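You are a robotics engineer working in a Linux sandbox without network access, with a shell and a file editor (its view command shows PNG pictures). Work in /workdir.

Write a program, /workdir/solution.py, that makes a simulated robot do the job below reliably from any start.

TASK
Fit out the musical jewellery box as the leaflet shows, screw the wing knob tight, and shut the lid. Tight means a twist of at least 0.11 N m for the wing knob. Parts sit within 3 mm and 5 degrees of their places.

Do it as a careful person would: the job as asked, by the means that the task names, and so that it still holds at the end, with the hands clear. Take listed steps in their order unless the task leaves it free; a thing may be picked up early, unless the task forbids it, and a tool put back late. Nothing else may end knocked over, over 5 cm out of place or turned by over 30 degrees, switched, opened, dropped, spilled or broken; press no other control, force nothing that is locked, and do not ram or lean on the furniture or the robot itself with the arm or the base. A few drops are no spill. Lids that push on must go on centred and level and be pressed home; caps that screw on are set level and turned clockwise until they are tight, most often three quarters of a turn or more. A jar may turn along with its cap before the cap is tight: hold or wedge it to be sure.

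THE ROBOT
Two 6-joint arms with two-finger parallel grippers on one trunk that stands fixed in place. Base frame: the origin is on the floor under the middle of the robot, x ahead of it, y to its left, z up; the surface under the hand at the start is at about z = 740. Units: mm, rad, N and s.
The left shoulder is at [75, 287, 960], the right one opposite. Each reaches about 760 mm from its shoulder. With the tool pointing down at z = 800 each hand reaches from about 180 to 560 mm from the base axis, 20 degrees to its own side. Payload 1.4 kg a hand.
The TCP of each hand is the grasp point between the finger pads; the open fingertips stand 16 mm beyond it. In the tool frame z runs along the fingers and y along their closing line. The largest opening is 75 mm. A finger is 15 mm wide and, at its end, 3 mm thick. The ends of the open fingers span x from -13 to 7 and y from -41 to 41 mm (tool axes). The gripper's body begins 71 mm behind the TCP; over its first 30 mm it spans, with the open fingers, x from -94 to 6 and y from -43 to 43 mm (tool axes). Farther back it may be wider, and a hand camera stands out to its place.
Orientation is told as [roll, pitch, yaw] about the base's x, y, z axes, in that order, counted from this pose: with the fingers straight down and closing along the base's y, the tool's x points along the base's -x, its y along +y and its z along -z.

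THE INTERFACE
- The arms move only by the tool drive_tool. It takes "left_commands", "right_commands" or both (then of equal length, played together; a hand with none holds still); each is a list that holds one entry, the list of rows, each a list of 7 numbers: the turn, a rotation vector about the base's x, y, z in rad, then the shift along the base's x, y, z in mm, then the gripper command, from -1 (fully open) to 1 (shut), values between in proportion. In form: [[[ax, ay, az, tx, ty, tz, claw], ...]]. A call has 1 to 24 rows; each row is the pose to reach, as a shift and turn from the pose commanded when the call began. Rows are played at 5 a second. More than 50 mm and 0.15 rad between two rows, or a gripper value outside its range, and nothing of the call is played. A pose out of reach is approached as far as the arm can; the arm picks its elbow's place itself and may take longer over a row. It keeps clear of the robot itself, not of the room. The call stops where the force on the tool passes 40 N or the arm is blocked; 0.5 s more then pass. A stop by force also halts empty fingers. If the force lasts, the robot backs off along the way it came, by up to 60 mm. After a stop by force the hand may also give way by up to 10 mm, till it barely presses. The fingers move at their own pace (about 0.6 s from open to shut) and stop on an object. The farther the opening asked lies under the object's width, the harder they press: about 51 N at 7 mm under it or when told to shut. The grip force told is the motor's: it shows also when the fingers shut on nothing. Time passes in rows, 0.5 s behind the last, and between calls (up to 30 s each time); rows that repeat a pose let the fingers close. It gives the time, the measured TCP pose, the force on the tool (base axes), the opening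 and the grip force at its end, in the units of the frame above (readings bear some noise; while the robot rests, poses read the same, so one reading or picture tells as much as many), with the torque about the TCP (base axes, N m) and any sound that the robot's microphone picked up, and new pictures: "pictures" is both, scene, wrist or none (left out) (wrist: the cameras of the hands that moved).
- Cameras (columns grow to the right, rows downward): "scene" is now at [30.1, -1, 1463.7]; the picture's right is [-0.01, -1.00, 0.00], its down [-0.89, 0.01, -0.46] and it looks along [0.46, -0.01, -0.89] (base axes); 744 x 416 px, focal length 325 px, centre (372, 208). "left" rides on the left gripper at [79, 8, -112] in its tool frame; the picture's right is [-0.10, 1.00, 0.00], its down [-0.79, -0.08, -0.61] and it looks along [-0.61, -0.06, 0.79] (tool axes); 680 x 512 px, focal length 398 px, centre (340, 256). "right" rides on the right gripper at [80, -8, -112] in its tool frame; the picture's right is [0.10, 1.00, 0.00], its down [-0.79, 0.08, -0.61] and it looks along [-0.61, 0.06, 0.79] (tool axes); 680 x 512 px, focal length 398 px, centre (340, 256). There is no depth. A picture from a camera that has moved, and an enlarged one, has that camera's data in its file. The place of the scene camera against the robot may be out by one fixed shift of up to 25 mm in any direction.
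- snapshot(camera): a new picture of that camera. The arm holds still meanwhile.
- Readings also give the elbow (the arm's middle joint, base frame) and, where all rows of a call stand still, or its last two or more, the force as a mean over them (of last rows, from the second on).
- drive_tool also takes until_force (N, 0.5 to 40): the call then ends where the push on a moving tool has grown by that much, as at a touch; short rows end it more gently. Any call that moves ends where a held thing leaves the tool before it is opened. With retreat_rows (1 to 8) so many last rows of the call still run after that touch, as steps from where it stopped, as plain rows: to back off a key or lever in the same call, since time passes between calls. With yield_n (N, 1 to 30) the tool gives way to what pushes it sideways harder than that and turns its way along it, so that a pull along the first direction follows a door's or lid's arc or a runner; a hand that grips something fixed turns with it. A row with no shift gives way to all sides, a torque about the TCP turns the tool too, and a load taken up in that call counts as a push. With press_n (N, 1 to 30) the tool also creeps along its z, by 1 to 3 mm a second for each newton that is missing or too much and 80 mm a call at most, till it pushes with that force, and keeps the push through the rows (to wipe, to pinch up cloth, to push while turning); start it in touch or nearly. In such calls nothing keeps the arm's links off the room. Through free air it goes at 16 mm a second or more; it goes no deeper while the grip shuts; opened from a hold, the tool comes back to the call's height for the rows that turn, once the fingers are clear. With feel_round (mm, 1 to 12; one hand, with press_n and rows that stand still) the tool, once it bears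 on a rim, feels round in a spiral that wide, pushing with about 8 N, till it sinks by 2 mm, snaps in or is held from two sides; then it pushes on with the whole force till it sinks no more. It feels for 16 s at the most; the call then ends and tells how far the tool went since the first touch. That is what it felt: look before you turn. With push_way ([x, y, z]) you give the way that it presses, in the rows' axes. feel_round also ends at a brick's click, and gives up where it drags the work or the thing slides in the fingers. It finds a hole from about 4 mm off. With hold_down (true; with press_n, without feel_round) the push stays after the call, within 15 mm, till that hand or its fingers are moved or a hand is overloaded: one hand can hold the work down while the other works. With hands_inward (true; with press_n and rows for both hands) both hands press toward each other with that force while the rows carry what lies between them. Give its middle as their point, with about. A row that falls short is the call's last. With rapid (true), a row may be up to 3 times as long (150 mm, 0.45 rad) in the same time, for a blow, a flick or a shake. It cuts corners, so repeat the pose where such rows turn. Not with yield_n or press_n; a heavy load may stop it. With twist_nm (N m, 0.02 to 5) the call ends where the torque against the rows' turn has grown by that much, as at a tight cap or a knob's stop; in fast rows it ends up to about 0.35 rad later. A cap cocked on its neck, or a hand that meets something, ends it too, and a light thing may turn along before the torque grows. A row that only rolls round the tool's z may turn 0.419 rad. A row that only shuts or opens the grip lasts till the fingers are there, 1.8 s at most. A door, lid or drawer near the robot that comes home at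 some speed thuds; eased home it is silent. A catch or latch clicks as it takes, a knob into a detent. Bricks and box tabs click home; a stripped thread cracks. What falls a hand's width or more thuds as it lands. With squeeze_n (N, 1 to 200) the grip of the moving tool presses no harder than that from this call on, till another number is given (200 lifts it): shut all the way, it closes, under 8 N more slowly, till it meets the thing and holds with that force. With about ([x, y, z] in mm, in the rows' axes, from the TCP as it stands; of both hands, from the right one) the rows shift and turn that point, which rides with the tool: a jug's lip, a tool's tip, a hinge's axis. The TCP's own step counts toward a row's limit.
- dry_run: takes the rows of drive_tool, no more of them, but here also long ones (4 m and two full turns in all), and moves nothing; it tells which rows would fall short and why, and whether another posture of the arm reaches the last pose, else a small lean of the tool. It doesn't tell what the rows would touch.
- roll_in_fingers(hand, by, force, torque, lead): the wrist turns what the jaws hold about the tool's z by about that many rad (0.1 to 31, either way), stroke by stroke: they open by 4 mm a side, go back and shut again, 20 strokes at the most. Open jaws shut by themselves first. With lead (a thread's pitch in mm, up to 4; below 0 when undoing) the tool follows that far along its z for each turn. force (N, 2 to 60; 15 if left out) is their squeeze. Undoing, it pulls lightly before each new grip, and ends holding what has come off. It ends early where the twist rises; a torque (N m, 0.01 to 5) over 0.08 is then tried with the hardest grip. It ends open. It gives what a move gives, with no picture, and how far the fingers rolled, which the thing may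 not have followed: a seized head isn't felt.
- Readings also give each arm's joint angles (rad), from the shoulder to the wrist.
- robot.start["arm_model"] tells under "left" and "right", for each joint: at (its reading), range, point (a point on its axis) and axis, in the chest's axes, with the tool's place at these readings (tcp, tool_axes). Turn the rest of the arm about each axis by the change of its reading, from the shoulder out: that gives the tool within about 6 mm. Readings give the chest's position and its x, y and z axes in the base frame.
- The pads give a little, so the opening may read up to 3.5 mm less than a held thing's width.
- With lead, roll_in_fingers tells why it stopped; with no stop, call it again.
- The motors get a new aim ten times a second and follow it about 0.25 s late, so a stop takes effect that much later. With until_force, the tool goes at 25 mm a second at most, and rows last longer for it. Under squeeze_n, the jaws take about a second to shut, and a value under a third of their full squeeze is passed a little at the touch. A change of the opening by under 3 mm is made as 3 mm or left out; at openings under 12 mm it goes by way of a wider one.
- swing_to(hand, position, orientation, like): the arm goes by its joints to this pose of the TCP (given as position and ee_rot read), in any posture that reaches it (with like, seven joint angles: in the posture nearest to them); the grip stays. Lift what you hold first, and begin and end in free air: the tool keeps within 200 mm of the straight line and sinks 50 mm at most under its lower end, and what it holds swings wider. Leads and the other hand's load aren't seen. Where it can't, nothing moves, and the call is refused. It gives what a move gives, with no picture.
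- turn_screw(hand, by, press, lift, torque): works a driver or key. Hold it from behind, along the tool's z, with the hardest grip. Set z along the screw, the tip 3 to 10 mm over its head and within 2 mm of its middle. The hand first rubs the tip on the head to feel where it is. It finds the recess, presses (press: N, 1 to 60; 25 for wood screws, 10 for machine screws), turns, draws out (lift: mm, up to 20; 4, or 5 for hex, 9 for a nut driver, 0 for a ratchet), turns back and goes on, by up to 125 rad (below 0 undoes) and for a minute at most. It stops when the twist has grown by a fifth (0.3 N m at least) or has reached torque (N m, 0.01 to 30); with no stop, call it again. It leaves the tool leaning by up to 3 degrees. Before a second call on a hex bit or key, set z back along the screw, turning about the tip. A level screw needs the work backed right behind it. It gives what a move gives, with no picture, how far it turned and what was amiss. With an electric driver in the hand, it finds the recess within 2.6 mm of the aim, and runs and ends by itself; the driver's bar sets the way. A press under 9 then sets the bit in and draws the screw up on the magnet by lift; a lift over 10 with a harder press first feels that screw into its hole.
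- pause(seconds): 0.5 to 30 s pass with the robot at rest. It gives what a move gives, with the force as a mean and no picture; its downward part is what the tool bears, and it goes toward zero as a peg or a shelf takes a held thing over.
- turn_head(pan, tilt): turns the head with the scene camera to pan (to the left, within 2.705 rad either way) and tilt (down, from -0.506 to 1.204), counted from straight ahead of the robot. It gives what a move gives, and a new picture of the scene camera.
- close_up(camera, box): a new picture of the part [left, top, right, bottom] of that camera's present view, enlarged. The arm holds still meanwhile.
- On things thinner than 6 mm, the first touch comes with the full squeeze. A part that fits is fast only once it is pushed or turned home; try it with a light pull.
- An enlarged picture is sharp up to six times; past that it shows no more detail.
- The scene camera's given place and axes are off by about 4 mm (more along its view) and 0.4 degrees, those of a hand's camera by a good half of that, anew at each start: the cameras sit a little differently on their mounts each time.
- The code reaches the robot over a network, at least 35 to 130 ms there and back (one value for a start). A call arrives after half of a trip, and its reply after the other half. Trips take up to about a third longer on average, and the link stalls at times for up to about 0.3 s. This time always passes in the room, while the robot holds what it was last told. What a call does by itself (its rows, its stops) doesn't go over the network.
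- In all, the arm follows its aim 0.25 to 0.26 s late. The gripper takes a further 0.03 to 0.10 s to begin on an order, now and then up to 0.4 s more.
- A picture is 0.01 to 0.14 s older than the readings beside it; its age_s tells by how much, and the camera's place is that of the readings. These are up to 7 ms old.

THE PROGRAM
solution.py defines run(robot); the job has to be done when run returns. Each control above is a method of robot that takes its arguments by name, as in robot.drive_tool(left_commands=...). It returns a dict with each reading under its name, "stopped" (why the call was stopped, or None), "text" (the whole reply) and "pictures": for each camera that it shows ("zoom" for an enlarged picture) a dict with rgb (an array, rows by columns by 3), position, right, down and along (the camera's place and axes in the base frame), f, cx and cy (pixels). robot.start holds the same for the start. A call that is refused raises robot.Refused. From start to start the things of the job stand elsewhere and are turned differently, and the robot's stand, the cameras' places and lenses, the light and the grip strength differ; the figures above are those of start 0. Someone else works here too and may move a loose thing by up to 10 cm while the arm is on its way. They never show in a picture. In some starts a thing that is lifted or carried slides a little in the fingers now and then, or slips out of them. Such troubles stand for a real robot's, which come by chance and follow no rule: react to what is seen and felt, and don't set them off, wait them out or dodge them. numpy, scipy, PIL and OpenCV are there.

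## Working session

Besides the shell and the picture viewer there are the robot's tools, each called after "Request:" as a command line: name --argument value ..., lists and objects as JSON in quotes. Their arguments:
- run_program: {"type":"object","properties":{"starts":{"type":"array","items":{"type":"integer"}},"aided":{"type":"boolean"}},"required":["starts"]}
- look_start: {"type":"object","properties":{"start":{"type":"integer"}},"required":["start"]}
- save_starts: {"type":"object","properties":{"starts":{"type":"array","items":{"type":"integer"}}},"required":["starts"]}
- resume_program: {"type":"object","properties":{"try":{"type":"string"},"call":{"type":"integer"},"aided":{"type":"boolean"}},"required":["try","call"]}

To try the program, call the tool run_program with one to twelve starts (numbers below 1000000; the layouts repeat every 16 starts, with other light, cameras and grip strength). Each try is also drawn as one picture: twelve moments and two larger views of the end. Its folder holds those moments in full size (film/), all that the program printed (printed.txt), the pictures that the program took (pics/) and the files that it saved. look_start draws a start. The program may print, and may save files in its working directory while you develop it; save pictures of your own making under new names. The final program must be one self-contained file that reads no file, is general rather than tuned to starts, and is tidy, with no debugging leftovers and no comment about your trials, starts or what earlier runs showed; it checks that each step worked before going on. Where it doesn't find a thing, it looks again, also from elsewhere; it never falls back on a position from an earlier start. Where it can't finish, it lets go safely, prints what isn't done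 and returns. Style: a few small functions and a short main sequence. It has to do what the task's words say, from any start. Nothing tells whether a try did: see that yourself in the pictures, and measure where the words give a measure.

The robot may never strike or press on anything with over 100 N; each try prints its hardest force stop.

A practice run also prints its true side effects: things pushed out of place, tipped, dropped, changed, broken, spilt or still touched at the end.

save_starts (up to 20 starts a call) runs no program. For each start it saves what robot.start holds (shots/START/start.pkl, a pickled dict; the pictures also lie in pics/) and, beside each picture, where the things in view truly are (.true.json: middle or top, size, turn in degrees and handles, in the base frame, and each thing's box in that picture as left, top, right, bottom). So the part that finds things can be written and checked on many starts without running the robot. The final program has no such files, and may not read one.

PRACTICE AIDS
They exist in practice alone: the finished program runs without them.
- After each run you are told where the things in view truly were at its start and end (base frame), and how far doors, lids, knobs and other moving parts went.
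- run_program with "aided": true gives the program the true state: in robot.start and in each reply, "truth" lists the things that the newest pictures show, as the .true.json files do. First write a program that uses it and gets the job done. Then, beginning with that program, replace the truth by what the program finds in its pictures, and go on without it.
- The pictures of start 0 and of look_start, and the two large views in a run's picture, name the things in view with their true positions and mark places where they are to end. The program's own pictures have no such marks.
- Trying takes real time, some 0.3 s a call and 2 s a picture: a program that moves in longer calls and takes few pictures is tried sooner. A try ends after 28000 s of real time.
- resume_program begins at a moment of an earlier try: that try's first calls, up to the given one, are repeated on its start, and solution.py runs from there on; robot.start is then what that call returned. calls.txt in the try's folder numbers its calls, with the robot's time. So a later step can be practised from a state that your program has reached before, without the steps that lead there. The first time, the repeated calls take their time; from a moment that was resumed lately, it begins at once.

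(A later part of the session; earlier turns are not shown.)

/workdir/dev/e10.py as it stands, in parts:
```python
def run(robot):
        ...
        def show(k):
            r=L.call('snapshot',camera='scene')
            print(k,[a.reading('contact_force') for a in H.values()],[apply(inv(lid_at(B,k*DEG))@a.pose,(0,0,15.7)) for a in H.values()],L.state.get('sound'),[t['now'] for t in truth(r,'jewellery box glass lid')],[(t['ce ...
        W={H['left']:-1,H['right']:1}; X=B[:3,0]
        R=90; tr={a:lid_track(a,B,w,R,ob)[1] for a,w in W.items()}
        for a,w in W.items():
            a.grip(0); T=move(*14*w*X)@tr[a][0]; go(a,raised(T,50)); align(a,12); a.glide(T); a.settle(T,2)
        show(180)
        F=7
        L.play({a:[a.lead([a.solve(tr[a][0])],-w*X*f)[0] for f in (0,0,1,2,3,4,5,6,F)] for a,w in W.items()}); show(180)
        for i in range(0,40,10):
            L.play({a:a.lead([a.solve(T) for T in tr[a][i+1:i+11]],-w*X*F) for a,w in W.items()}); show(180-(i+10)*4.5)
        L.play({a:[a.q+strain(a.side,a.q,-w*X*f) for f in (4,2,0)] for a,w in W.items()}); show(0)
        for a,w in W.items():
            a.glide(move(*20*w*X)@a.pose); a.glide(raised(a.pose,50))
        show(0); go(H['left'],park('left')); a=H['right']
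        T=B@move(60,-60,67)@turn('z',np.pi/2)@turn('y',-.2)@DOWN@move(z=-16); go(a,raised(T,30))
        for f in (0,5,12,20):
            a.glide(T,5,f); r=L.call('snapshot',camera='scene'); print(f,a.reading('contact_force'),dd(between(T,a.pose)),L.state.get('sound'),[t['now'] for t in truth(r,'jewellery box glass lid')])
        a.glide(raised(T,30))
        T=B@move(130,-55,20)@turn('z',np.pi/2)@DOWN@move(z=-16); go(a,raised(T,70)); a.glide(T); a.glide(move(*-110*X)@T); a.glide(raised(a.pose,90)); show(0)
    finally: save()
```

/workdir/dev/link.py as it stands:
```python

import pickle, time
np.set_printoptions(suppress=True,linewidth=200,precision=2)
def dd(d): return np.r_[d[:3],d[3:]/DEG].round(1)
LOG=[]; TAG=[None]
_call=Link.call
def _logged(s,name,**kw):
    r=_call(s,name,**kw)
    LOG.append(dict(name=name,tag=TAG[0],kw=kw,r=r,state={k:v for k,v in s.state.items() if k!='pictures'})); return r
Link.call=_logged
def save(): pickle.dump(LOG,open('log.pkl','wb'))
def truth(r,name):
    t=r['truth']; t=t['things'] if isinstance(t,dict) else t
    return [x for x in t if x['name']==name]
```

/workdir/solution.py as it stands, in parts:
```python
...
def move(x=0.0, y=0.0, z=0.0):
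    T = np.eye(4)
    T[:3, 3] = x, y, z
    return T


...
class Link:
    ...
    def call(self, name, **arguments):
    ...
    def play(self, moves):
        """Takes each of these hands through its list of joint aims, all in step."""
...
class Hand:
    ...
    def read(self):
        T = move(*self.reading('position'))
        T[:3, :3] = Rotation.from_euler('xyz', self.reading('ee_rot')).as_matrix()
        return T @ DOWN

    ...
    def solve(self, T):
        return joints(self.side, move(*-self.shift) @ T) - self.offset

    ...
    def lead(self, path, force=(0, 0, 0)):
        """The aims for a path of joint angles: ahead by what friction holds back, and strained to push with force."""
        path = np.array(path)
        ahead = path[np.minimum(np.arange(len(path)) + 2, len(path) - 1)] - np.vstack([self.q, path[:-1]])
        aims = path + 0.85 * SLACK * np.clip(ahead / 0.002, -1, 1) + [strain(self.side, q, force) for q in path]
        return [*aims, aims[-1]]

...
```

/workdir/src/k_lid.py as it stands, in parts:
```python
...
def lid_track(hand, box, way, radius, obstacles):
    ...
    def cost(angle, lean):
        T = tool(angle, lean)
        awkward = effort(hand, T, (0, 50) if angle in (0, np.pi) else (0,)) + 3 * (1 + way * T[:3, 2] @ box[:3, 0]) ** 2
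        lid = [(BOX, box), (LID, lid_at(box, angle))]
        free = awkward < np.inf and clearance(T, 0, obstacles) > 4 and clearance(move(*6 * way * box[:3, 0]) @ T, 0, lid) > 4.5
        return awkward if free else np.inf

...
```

Request:
run_program --starts '[7,15]' --aided true

```text
start 7: the program ran to its end; ended at 111 s after 58 calls; force stops 0; side effects: none; picture: runs/017_start7/film.png
truly, at the start (base frame, mm): jewellery box middle [430.0, -10.0, 757.0], turned -86.0 degrees; long divider middle [468.0, 270.0, 761.0], turned 0.0 degrees; short divider middle [468.0, 225.0, 761.0], turned 0.0 degrees; short divider middle [468.0, 180.0, 761.0], turned 0.0 degrees; music movement middle [595.0, -284.0, 757.0], turned -109.0 degrees; movement cover middle [383.0, 375.0, 756.0], turned -7.0 degrees; ring roll middle [296.0, -321.0, 757.0], turned -96.0 degrees; ring roll middle [391.0, -344.0, 757.0], turned 70.0 degrees; ring roll middle [339.0, -407.0, 757.0], turned 95.0 degrees; watch pillow middle [446.0, -223.0, 757.0], turned 60.0 degrees; watch pillow middle [557.0, -182.0, 757.0], turned 126.0 degrees; earring pad middle [543.0, -386.0, 755.0], turned 3.0 degrees; wing knob middle [565.0, 194.0, 746.0], turned -104.0 degrees; card drawer middle [388.0, 554.0, 755.0], turned -87.0 degrees; parts rest middle [408.0, 372.0, 747.0], turned -7.0 degrees; card drawer middle [388.0, 665.0, 755.0], turned -94.0 degrees
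truly, at the end (base frame, mm): jewellery box middle [444.0, 44.0, 757.0], turned -104.0 degrees; long divider middle [469.0, 272.0, 761.0], turned 0.0 degrees; short divider middle [469.0, 227.0, 761.0], turned 0.0 degrees; short divider middle [468.0, 182.0, 761.0], turned 0.0 degrees; music movement middle [595.0, -284.0, 757.0], turned -109.0 degrees; movement cover middle [383.0, 375.0, 756.0], turned -7.0 degrees; ring roll middle [296.0, -321.0, 757.0], turned -96.0 degrees; watch pillow middle [446.0, -223.0, 757.0], turned 60.0 degrees; watch pillow middle [557.0, -182.0, 757.0], turned 126.0 degrees; wing knob middle [565.0, 194.0, 746.0], turned -104.0 degrees; jewellery box glass lid middle [575.0, 12.0, 753.0], turned to 180.0 degrees (shut 0.0, open 180.0); card drawer middle [388.0, 554.0, 755.0], turned -87.0 degrees; divider rack middle [469.0, 227.0, 748.0], turned -90.0 degrees; card drawer middle [388.0, 665.0, 755.0], turned -94.0 degrees; parts rest middle [408.0, 372.0, 747.0], turned -7.0 degrees; leaflet middle [769.0, -11.0, 873.0], turned -89.0 degrees
truly, parts that move: jewellery box glass lid turns from 0 (shut) to 180 (open) degrees: 180 at the start, 180 to 180 on the way, 180 at the end
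box [-2.6  7.8 -2.6  0.2  1.7  4.6] 0.73 1.7s
box [ 2.9 -5.5 -2.7 -2.2 -0.6 -0.1] 0.75 1.6s
box [ 1.1 -2.4 -1.8 -0.1  0.8 -0.4] 0.84 1.1s
box [ 0.6  2.8 -0.5  0.1 -0.1 -0.2] 0.65 1.3s
180 [[-1.8, 0.3, 1.7], [0.5, -0.7, 1.3]] [array([-130.75,  -90.51,   19.02]), array([132.39, -89.46,  13.56])] None [180.0] [([430.0, -10.0, 757.0], -86.0, 0)]
180 [[-2.7, 7.0, -1.6], [-6.1, -9.4, 0.2]] [array([-113.62,  -91.06,   12.22]), array([114.71, -91.23,  10.79])] None [180.0] [([430.0, -10.0, 757.0], -86.0, 0)]
135.0 [[6.0, -0.6, -0.8], [6.2, 1.7, -0.5]] [array([-83.27, -85.83,   5.64]), array([ 73.76, -84.78,   7.72])] None [180.0] [([428.0, -19.0, 757.0], -89.0, 0)]
90.0 [[4.4, -1.0, -0.6], [6.1, -0.3, 0.5]] [array([-84.86, -96.77,   7.91]), array([ 80.3 , -94.83,   9.38])] None [180.0] [([428.0, -19.0, 757.0], -89.0, 0)]
45.0 [[4.2, 0.3, -0.8], [5.1, 0.2, -0.5]] [array([-88.02, -99.56,  20.56]), array([ 83.59, -97.5 ,  17.85])] None [180.0] [([428.0, -19.0, 757.0], -89.0, 0)]
0.0 [[0.2, 0.8, 2.9], [-0.3, 0.6, 2.4]] [array([-87.16, -89.6 ,  31.53]), array([ 87.43, -91.47,  27.7 ])] None [180.0] [([428.0, -19.0, 757.0], -89.0, 0)]
0 [[0.2, -0.2, 0.1], [-0.1, 0.1, 0.9]] [array([-84.38, -89.5 ,  33.14]), array([ 83.35, -92.02,  29.72])] None [180.0] [([428.0, -19.0, 757.0], -89.0, 0)]
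0 [[0.0, 0.4, -2.5], [-0.6, 0.4, -3.0]] [array([-106.35,  -91.71,   77.39]), array([104.  , -94.24,  75.54])] None [180.0] [([428.0, -19.0, 757.0], -89.0, 0)]
0 [0.1, -0.5, 1.1] [-0.2 -1.6  0.6  0.1 -0.1 -0.2] None [180.0]
5 [-1.4, -1.9, 0.7] [-4.8 -3.5 -8.  -0.9  1.2  0. ] None [180.0]
12 [1.1, 0.0, 0.2] [ -5.6  -4.3 -10.7  -1.2   1.5  -0. ] None [180.0]
20 [1.1, 1.6, 0.3] [-18.6 -14.5 -32.   -3.4   4.8  -0. ] None [180.0]
0 [[1.3, 1.9, 0.4], [-0.1, -0.8, -1.2]] [array([-550.75, -278.42,  191.14]), array([  49.37, -135.07,   79.87])] None [180.0] [([444.0, 44.0, 757.0], -104.0, 0)]

start 15: the program ran to its end; ended at 108 s after 61 calls; force stops 0; side effects: none; picture: runs/017_start15/film.png
truly, at the start (base frame, mm): jewellery box middle [514.0, -84.0, 757.0], turned -91.0 degrees; long divider middle [472.0, 171.0, 761.0], turned 13.0 degrees; short divider middle [482.0, 127.0, 761.0], turned 13.0 degrees; short divider middle [491.0, 83.0, 761.0], turned 13.0 degrees; music movement middle [542.0, -379.0, 757.0], turned 46.0 degrees; movement cover middle [498.0, 258.0, 756.0], turned -2.0 degrees; ring roll middle [626.0, -324.0, 757.0], turned -92.0 degrees; ring roll middle [409.0, -130.0, 757.0], turned 176.0 degrees; ring roll middle [599.0, -267.0, 757.0], turned 114.0 degrees; watch pillow middle [305.0, -240.0, 757.0], turned -136.0 degrees; watch pillow middle [708.0, -369.0, 757.0], turned 14.0 degrees; earring pad middle [498.0, -466.0, 755.0], turned -176.0 degrees; wing knob middle [459.0, 352.0, 746.0], turned -170.0 degrees; card drawer middle [438.0, 454.0, 755.0], turned -87.0 degrees; card drawer middle [438.0, 565.0, 755.0], turned -94.0 degrees; brooch pad middle [570.0, 455.0, 751.0], turned -87.0 degrees
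truly, at the end (base frame, mm): jewellery box middle [526.0, -36.0, 757.0], turned -105.0 degrees; long divider middle [472.0, 195.0, 761.0], turned 14.0 degrees; short divider middle [482.0, 151.0, 761.0], turned 14.0 degrees; short divider middle [492.0, 108.0, 761.0], turned 14.0 degrees; music movement middle [542.0, -379.0, 757.0], turned 46.0 degrees; movement cover middle [498.0, 258.0, 756.0], turned -2.0 degrees; ring roll middle [626.0, -324.0, 757.0], turned -92.0 degrees; ring roll middle [366.0, -70.0, 757.0], turned -174.0 degrees; ring roll middle [599.0, -267.0, 757.0], turned 114.0 degrees; watch pillow middle [305.0, -240.0, 757.0], turned -136.0 degrees; watch pillow middle [708.0, -369.0, 757.0], turned 14.0 degrees; earring pad middle [498.0, -466.0, 755.0], turned -176.0 degrees; wing knob middle [459.0, 352.0, 746.0], turned -170.0 degrees; jewellery box glass lid middle [656.0, -71.0, 753.0], turned to 180.0 degrees (shut 0.0, open 180.0); divider rack middle [482.0, 152.0, 748.0], turned -76.0 degrees; card drawer middle [438.0, 565.0, 755.0], turned -94.0 degrees
truly, parts that move: jewellery box glass lid turns from 0 (shut) to 180 (open) degrees: 180 at the start, 180 to 180 on the way, 180 at the end
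box [-0.  -5.1  2.3 -0.6 -0.3 -0.8] 0.71 1.7s
box [ 1.8 -0.1 -1.1 -1.  -0.3  0.6] 0.77 1.6s
box [ 3.1 -3.  -2.8 -0.1 -0.7  0.3] 0.62 1.3s
box [ 2.   2.4  0.4  0.1 -0.6  0.2] 0.79 1.0s
180 [[-4.1, 1.9, 2.4], [3.4, -1.1, -2.4]] [array([-129.95,  -89.51,   16.68]), array([132.48, -88.16,  20.66])] None [180.0] [([514.0, -84.0, 757.0], -91.0, 0)]
180 [[-6.2, 7.9, 1.7], [-0.5, -7.1, -2.6]] [array([-113.34,  -92.33,    7.88]), array([114.61, -89.14,  18.83])] None [180.0] [([514.0, -84.0, 757.0], -91.0, 0)]
135.0 [[5.9, -2.6, -1.1], [-0.1, 0.1, -2.0]] [array([-63.7 , -82.22,  -0.06]), array([ 73.64, -82.56,   6.55])] None [180.0] [([515.0, -89.0, 757.0], -94.0, 0)]
90.0 [[5.8, -2.8, -0.5], [6.1, 0.8, -0.1]] [array([-72.67, -96.14,   3.49]), array([ 77.08, -91.64,   4.85])] None [180.0] [([515.0, -89.0, 757.0], -94.0, 0)]
45.0 [[4.4, -2.5, -0.4], [5.7, 0.1, -1.6]] [array([ -76.64, -102.6 ,   15.02]), array([ 83.25, -98.93,  13.54])] None [180.0] [([515.0, -89.0, 757.0], -94.0, 0)]
0.0 [[0.9, 0.8, 2.0], [-0.4, -0.7, 2.0]] [array([-77.43, -94.68,  37.35]), array([ 82.83, -92.93,  31.94])] None [180.0] [([515.0, -89.0, 757.0], -94.0, 0)]
0 [[-0.7, 0.2, 0.5], [-0.5, 0.6, -0.1]] [array([-72.91, -96.91,  38.97]), array([ 78.29, -93.88,  33.57])] None [180.0] [([515.0, -89.0, 757.0], -94.0, 0)]
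0 [[-1.2, -0.5, -2.5], [-0.1, 0.2, -1.9]] [array([-94.9 , -99.34,  77.36]), array([ 98.94, -94.71,  76.41])] None [180.0] [([515.0, -89.0, 757.0], -94.0, 0)]
0 [0.7, 0.7, 1.7] [-1.8 -0.5  0.8  0.   0.1 -0.1] None [180.0]
5 [-2.3, -0.8, 1.0] [-4.8 -0.6 -9.9 -0.5  1.3  0.1] None [180.0]
12 [0.6, 0.8, 1.0] [ -9.   -3.5 -14.4  -0.9   2.6  -0.1] None [180.0]
20 [-0.2, -0.3, 0.4] [-26.5  -9.4 -42.3  -2.7   6.9   0.1] None [180.0]
0 [[1.1, 1.6, 0.7], [-0.6, -0.7, -1.3]] [array([-602.18, -408.83,  190.56]), array([  58.09, -137.37,   79.97])] None [180.0] [([526.0, -36.0, 757.0], -105.0, 0)]
```

```bash
cd /workdir; python3 - <<'E'
s=open('dev/e10.py').read()
s=s.replace("        F=7\n","""        F=16
        L.play({a:a.lead([a.solve(move(*d*w*X)@tr[a][0]) for d in (10,7,4,2,0,-2)]) for a,w in W.items()}); show(180)
""").replace("for f in (0,0,1,2,3,4,5,6,F)] for a,w in W.items()}); show(180)","for f in (2,4,7,10,13,F)] for a,w in W.items()}); show(180); L.call('snapshot',camera='left'); L.call('snapshot',camera='right')")
s=s.replace("""        for i in range(0,40,10):
            L.play({a:a.lead([a.solve(T) for T in tr[a][i+1:i+11]],-w*X*F) for a,w in W.items()}); show(180-(i+10)*4.5)
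""","""        for i,j in ((0,1),(1,2),(2,4),(4,10),(10,20),(20,30),(30,40)):
            L.play({a:a.lead([a.solve(T) for T in tr[a][i+1:j+1]],-w*X*F) for a,w in W.items()}); show(180-j*4.5)
""").replace("for f in (4,2,0)","for f in (10,5,2,0)")
a=s.index("        T=B@move(130"); b=s.index("    finally")
s=s[:a]+s[b:]
s=s.replace("for f in (0,5,12,20)","for f in (0,5,12)")
open('dev/e10.py','w').write(s)
s=open('src/k_lid.py').read().replace("+ 3 * (1 + way","+ 12 * (1 + way")
open('src/k_lid.py','w').write(s)
E
cat src/*.py dev/link.py dev/e10.py > solution.py
```

```text
(no output)
```

Request:
run_program --starts '[7,15]' --aided true

```text
start 7: the program ran to its end; ended at 106 s after 62 calls; force stops 0; side effects: none; picture: runs/018_start7/film.png
truly, at the start (base frame, mm): jewellery box middle [430.0, -10.0, 757.0], turned -86.0 degrees; long divider middle [468.0, 270.0, 761.0], turned 0.0 degrees; short divider middle [468.0, 225.0, 761.0], turned 0.0 degrees; short divider middle [468.0, 180.0, 761.0], turned 0.0 degrees; music movement middle [595.0, -284.0, 757.0], turned -109.0 degrees; movement cover middle [383.0, 375.0, 756.0], turned -7.0 degrees; ring roll middle [296.0, -321.0, 757.0], turned -96.0 degrees; ring roll middle [391.0, -344.0, 757.0], turned 70.0 degrees; ring roll middle [339.0, -407.0, 757.0], turned 95.0 degrees; watch pillow middle [446.0, -223.0, 757.0], turned 60.0 degrees; watch pillow middle [557.0, -182.0, 757.0], turned 126.0 degrees; earring pad middle [543.0, -386.0, 755.0], turned 3.0 degrees; wing knob middle [565.0, 194.0, 746.0], turned -104.0 degrees; card drawer middle [388.0, 554.0, 755.0], turned -87.0 degrees; parts rest middle [408.0, 372.0, 747.0], turned -7.0 degrees; card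 drawer middle [388.0, 665.0, 755.0], turned -94.0 degrees
truly, at the end (base frame, mm): jewellery box middle [429.0, -13.0, 757.0], turned -87.0 degrees; long divider middle [469.0, 268.0, 761.0], turned -2.0 degrees; short divider middle [468.0, 224.0, 761.0], turned -2.0 degrees; short divider middle [467.0, 179.0, 761.0], turned -2.0 degrees; music movement middle [595.0, -284.0, 757.0], turned -109.0 degrees; movement cover middle [383.0, 375.0, 756.0], turned -7.0 degrees; ring roll middle [296.0, -321.0, 757.0], turned -96.0 degrees; ring roll middle [391.0, -344.0, 757.0], turned 70.0 degrees; ring roll middle [339.0, -407.0, 757.0], turned 95.0 degrees; watch pillow middle [446.0, -223.0, 757.0], turned 60.0 degrees; watch pillow middle [622.0, -173.0, 757.0], turned 129.0 degrees; earring pad middle [543.0, -386.0, 755.0], turned 3.0 degrees; wing knob middle [565.0, 194.0, 746.0], turned -104.0 degrees; jewellery box glass lid middle [563.0, -7.0, 753.0], turned to 180.0 degrees (shut 0.0, open 180.0); card drawer middle [388.0, 554.0, 755.0], turned -87.0 degrees; divider rack middle [468.0, 224.0, 748.0], turned -92.0 degrees
truly, parts that move: jewellery box glass lid turns from 0 (shut) to 180 (open) degrees: 180 at the start, 180 to 180 on the way, 180 at the end
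box [-2.6  7.8 -2.6  0.2  1.7  4.6] 0.73 1.5s
box [ 2.9 -5.5 -2.6 -2.2 -0.6 -0.2] 0.75 1.5s
box [-0.9 -1.8 -2.1  0.2  0.3 -0.1] 0.64 1.3s
box [ 0.5  2.6 -0.9 -0.  -0.  -0.2] 0.62 1.2s
180 [[-3.2, 0.2, 1.6], [-7.0, -0.4, 2.8]] [array([-130.89,  -90.04,   16.73]), array([131.21, -90.45,  14.01])] None [180.0] [([430.0, -10.0, 757.0], -86.0, 0)]
180 [[1.7, 1.0, -0.6], [1.0, -1.3, 0.2]] [array([-116.16,  -94.77,   11.86]), array([117.06, -91.19,  13.12])] None [180.0] [([430.0, -10.0, 757.0], -86.0, 0)]
180 [[0.6, 14.0, 1.3], [-4.1, -15.2, 0.5]] [array([-110.84,  -85.64,   15.96]), array([110.44, -90.16,  12.31])] None [180.0] [([430.0, -10.0, 757.0], -86.0, 0)]
175.5 [[-1.3, 13.9, -0.7], [-1.1, -13.5, -1.4]] [array([-110.9 ,  -89.9 ,   14.47]), array([110.75, -90.73,  15.49])] None [180.0] [([430.0, -10.0, 757.0], -86.0, 0)]
171.0 [[2.5, 13.6, -1.6], [-1.2, -13.5, -1.3]] [array([-110.96,  -89.1 ,   20.32]), array([110.68, -90.42,  17.77])] None [180.0] [([430.0, -10.0, 757.0], -86.0, 0)]
162.0 [[0.2, -1.0, -1.8], [-0.6, 1.0, -2.0]] [array([-32.33, -64.42, -15.9 ]), array([ 21.74, -65.7 , -16.79])] None [180.0] [([429.0, -13.0, 757.0], -87.0, 0)]
135.0 [[7.5, 0.2, -1.2], [6.1, 1.0, -1.0]] [array([-37.95, -90.35, -17.58]), array([ 27.36, -82.18, -22.32])] None [180.0] [([429.0, -13.0, 757.0], -87.0, 0)]
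90.0 [[5.2, 0.3, -0.5], [4.7, 1.5, -0.1]] [array([ -48.14, -118.32,   -3.96]), array([  38.9 , -113.76,  -10.99])] None [180.0] [([429.0, -13.0, 757.0], -87.0, 0)]
45.0 [[4.9, 0.1, -0.8], [3.6, 1.0, -0.8]] [array([ -56.76, -122.9 ,   28.4 ]), array([  51.23, -121.83,   19.77])] None [180.0] [([429.0, -13.0, 757.0], -87.0, 0)]
0.0 [[1.5, 0.9, 1.6], [0.1, 0.2, 0.9]] [array([-61.32, -98.21,  55.75]), array([  56.94, -102.14,   47.65])] None [180.0] [([429.0, -13.0, 757.0], -87.0, 0)]
0 [[1.5, 0.2, 0.0], [-1.8, 0.7, -0.2]] [array([-55.85, -97.2 ,  59.86]), array([  51.44, -104.74,   50.82])] None [180.0] [([429.0, -13.0, 757.0], -87.0, 0)]
0 [[0.0, -0.6, -1.5], [-0.5, 0.4, -2.4]] [array([-77.5 , -99.71, 100.85]), array([  71.13, -101.78,   99.63])] None [180.0] [([429.0, -13.0, 757.0], -87.0, 0)]
0 [1.0, -0.4, 1.6] [ 0.3 -0.6  0.7  0.  -0.  -0.3] None [180.0]
5 [0.6, 0.1, 2.2] [-3.1 -2.8 -7.6 -0.6  0.9 -0.1] None [180.0]
12 [0.5, 0.5, 0.6] [ -6.5  -5.5 -11.7  -1.2   1.7  -0.2] None [180.0]

start 15: the program crashed; ended at 62 s after 28 calls; force stops 0; side effects: music lid is still touched; picture: runs/018_start15/film.png
truly, at the start (base frame, mm): jewellery box middle [514.0, -84.0, 757.0], turned -91.0 degrees; long divider middle [472.0, 171.0, 761.0], turned 13.0 degrees; short divider middle [482.0, 127.0, 761.0], turned 13.0 degrees; short divider middle [491.0, 83.0, 761.0], turned 13.0 degrees; music movement middle [542.0, -379.0, 757.0], turned 46.0 degrees; movement cover middle [498.0, 258.0, 756.0], turned -2.0 degrees; ring roll middle [626.0, -324.0, 757.0], turned -92.0 degrees; ring roll middle [409.0, -130.0, 757.0], turned 176.0 degrees; ring roll middle [599.0, -267.0, 757.0], turned 114.0 degrees; watch pillow middle [305.0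, -240.0, 757.0], turned -136.0 degrees; watch pillow middle [708.0, -369.0, 757.0], turned 14.0 degrees; earring pad middle [498.0, -466.0, 755.0], turned -176.0 degrees; wing knob middle [459.0, 352.0, 746.0], turned -170.0 degrees; card drawer middle [438.0, 454.0, 755.0], turned -87.0 degrees; card drawer middle [438.0, 565.0, 755.0], turned -94.0 degrees; brooch pad middle [570.0, 455.0, 751.0], turned -87.0 degrees
truly, at the end (base frame, mm): jewellery box middle [514.0, -84.0, 757.0], turned -91.0 degrees; long divider middle [472.0, 171.0, 761.0], turned 13.0 degrees; short divider middle [482.0, 127.0, 761.0], turned 13.0 degrees; short divider middle [491.0, 83.0, 761.0], turned 13.0 degrees; music movement middle [542.0, -379.0, 757.0], turned 46.0 degrees; movement cover middle [498.0, 258.0, 756.0], turned -2.0 degrees; ring roll middle [626.0, -324.0, 757.0], turned -92.0 degrees; ring roll middle [409.0, -130.0, 757.0], turned 176.0 degrees; ring roll middle [599.0, -267.0, 757.0], turned 114.0 degrees; watch pillow middle [305.0, -240.0, 757.0], turned -136.0 degrees; watch pillow middle [708.0, -369.0, 757.0], turned 14.0 degrees; earring pad middle [498.0, -466.0, 755.0], turned -176.0 degrees; jewellery box glass lid middle [649.0, -86.0, 753.0], turned to 180.0 degrees (shut 0.0, open 180.0); leaflet middle [834.0, -105.0, 873.0], turned -90.0 degrees; divider rack middle [482.0, 127.0, 748.0], turned -77.0 degrees; parts rest middle [523.0, 258.0, 747.0], turned -2.0 degrees
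truly, parts that move: jewellery box glass lid turns from 0 (shut) to 180 (open) degrees: 180 at the start, 180 to 180 on the way, 180 at the end
box [ 0.1 -5.1  2.3 -0.6 -0.3 -0.8] 0.71 1.6s
box [ 2.3 -0.1 -0.8 -1.  -0.4  0.6] 0.76 1.5s
box [ 3.4 -2.8 -2.7 -0.1 -0.8  0.3] 0.62 1.2s
box [ 0.7  2.4  0.3  0.4 -0.4  0.3] 0.71 1.3s
180 [[-2.4, 1.5, 0.1], [-5.6, 1.6, 1.6]] [array([-131.11,  -89.65,   16.64]), array([131.48, -90.19,  13.73])] None [180.0] [([514.0, -84.0, 757.0], -91.0, 0)]
180 [[-7.3, 4.0, 1.8], [-0.1, -0.7, -1.0]] [array([-117.25,  -91.44,    9.42]), array([117.29, -87.63,  20.53])] None [180.0] [([514.0, -84.0, 757.0], -91.0, 0)]
Traceback (most recent call last):
  File "solution.py", line 843, in run
    L.play({a:[a.lead([a.solve(tr[a][0])],-w*X*f)[0] for f in (2,4,7,10,13,F)] for a,w in W.items()}); show(180); L.call('snapshot',camera='left'); L.call('snapshot',camera='right')
    ~~~~~~^^^^^^^^^^^^^^^^^^^^^^^^^^^^^^^^^^^^^^^^^^^^^^^^^^^^^^^^^^^^^^^^^^^^^^^^^^^^^^^^^^^^^^^^^^^
  File "solution.py", line 517, in play
    self.drive(dict(zip(moves, part.swapaxes(0, 1))))
    ~~~~~~~~~~^^^^^^^^^^^^^^^^^^^^^^^^^^^^^^^^^^^^^^^
  File "solution.py", line 506, in drive
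    raise Trouble(f'a move was cut short: {fault}')
<run_path>.Trouble: a move was cut short: stopped in row 6 (left hand): the arm was blocked (hand on something outside); the commanded pose is now the measured one
```

```bash
cd /workdir; ls -la . src dev; wc -l src/*.py
```

```text
.:
total 88
drwxr-xr-x  9 agent agent  4096 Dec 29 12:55 .
drwxr-xr-x 22 root  root   4096 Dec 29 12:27 ..
drwxr-xr-x  2 agent agent  4096 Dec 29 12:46 d0
drwxr-xr-x  2 agent agent  4096 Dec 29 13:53 dev
-rw-r--r--  1 agent agent   525 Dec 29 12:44 mont.py
drwxr-xr-x  2 agent agent  4096 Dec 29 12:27 pics
drwxr-xr-x 46 agent agent  4096 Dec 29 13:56 runs
drwxr-xr-x 18 agent agent  4096 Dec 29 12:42 shots
-rw-r--r--  1 agent agent 42237 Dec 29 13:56 solution.py
drwxr-xr-x  2 agent agent  4096 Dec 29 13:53 src
drwxr-xr-x  3 agent agent  4096 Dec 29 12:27 start0
-rw-r--r--  1 agent agent   917 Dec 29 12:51 util.py

dev:
total 144
drwxr-xr-x 2 agent agent  4096 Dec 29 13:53 .
drwxr-xr-x 9 agent agent  4096 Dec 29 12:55 ..
-rw-r--r-- 1 agent agent   140 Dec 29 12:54 an2.py
-rw-r--r-- 1 agent agent  1949 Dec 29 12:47 base0.py
-rw-r--r-- 1 agent agent   670 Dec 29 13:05 base1.py
-rw-r--r-- 1 agent agent  2027 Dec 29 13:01 c_box.py
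-rw-r--r-- 1 agent agent   852 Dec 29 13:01 c_box2.py
-rw-r--r-- 1 agent agent  1263 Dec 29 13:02 c_err.py
-rw-r--r-- 1 agent agent  2224 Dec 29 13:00 c_grip.py
-rw-r--r-- 1 agent agent  2744 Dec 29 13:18 c_parts.py
-rw-r--r-- 1 agent agent  1820 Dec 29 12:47 e1.py
-rw-r--r-- 1 agent agent  2795 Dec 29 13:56 e10.py
-rw-r--r-- 1 agent agent  1674 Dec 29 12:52 e2.py
-rw-r--r-- 1 agent agent  1595 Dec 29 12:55 e3.py
-rw-r--r-- 1 agent agent  2182 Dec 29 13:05 e4.py
-rw-r--r-- 1 agent agent   589 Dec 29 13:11 e5.py
-rw-r--r-- 1 agent agent  1900 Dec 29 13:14 e6.py
-rw-r--r-- 1 agent agent  1739 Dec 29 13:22 e7.py
-rw-r--r-- 1 agent agent   981 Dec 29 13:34 e8.py
-rw-r--r-- 1 agent agent  2752 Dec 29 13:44 e9.py
-rw-r--r-- 1 agent agent   126 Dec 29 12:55 env.py
-rw-r--r-- 1 agent agent   573 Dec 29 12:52 kin0.py
-rw-r--r-- 1 agent agent   991 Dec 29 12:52 kin1.py
-rw-r--r-- 1 agent agent 40262 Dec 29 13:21 layouts.pkl
-rw-r--r-- 1 agent agent  1732 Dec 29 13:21 layouts.py
-rw-r--r-- 1 agent agent   530 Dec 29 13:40 link.py
-rw-r--r-- 1 agent agent  2496 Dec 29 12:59 tools.py

src:
total 72
drwxr-xr-x 2 agent agent 4096 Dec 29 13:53 .
drwxr-xr-x 9 agent agent 4096 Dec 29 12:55 ..
-rw-r--r-- 1 agent agent 1493 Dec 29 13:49 a_geom.py
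-rw-r--r-- 1 agent agent 4532 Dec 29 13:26 b_shape.py
-rw-r--r-- 1 agent agent 9181 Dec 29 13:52 c_fit.py
-rw-r--r-- 1 agent agent 4353 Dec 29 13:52 d_models.py
-rw-r--r-- 1 agent agent 2361 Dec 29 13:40 e_arm.py
-rw-r--r-- 1 agent agent  633 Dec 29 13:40 e_kit.py
-rw-r--r-- 1 agent agent 7024 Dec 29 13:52 f_hand.py
-rw-r--r-- 1 agent agent 5163 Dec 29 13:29 g_find.py
-rw-r--r-- 1 agent agent 2330 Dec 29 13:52 h_plan.py
-rw-r--r-- 1 agent agent 1842 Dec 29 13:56 k_lid.py
   71 src/a_geom.py
   97 src/b_shape.py
  179 src/c_fit.py
   63 src/d_models.py
   49 src/e_arm.py
   16 src/e_kit.py
  155 src/f_hand.py
   87 src/g_find.py
   49 src/h_plan.py
   33 src/k_lid.py
  799 total
```

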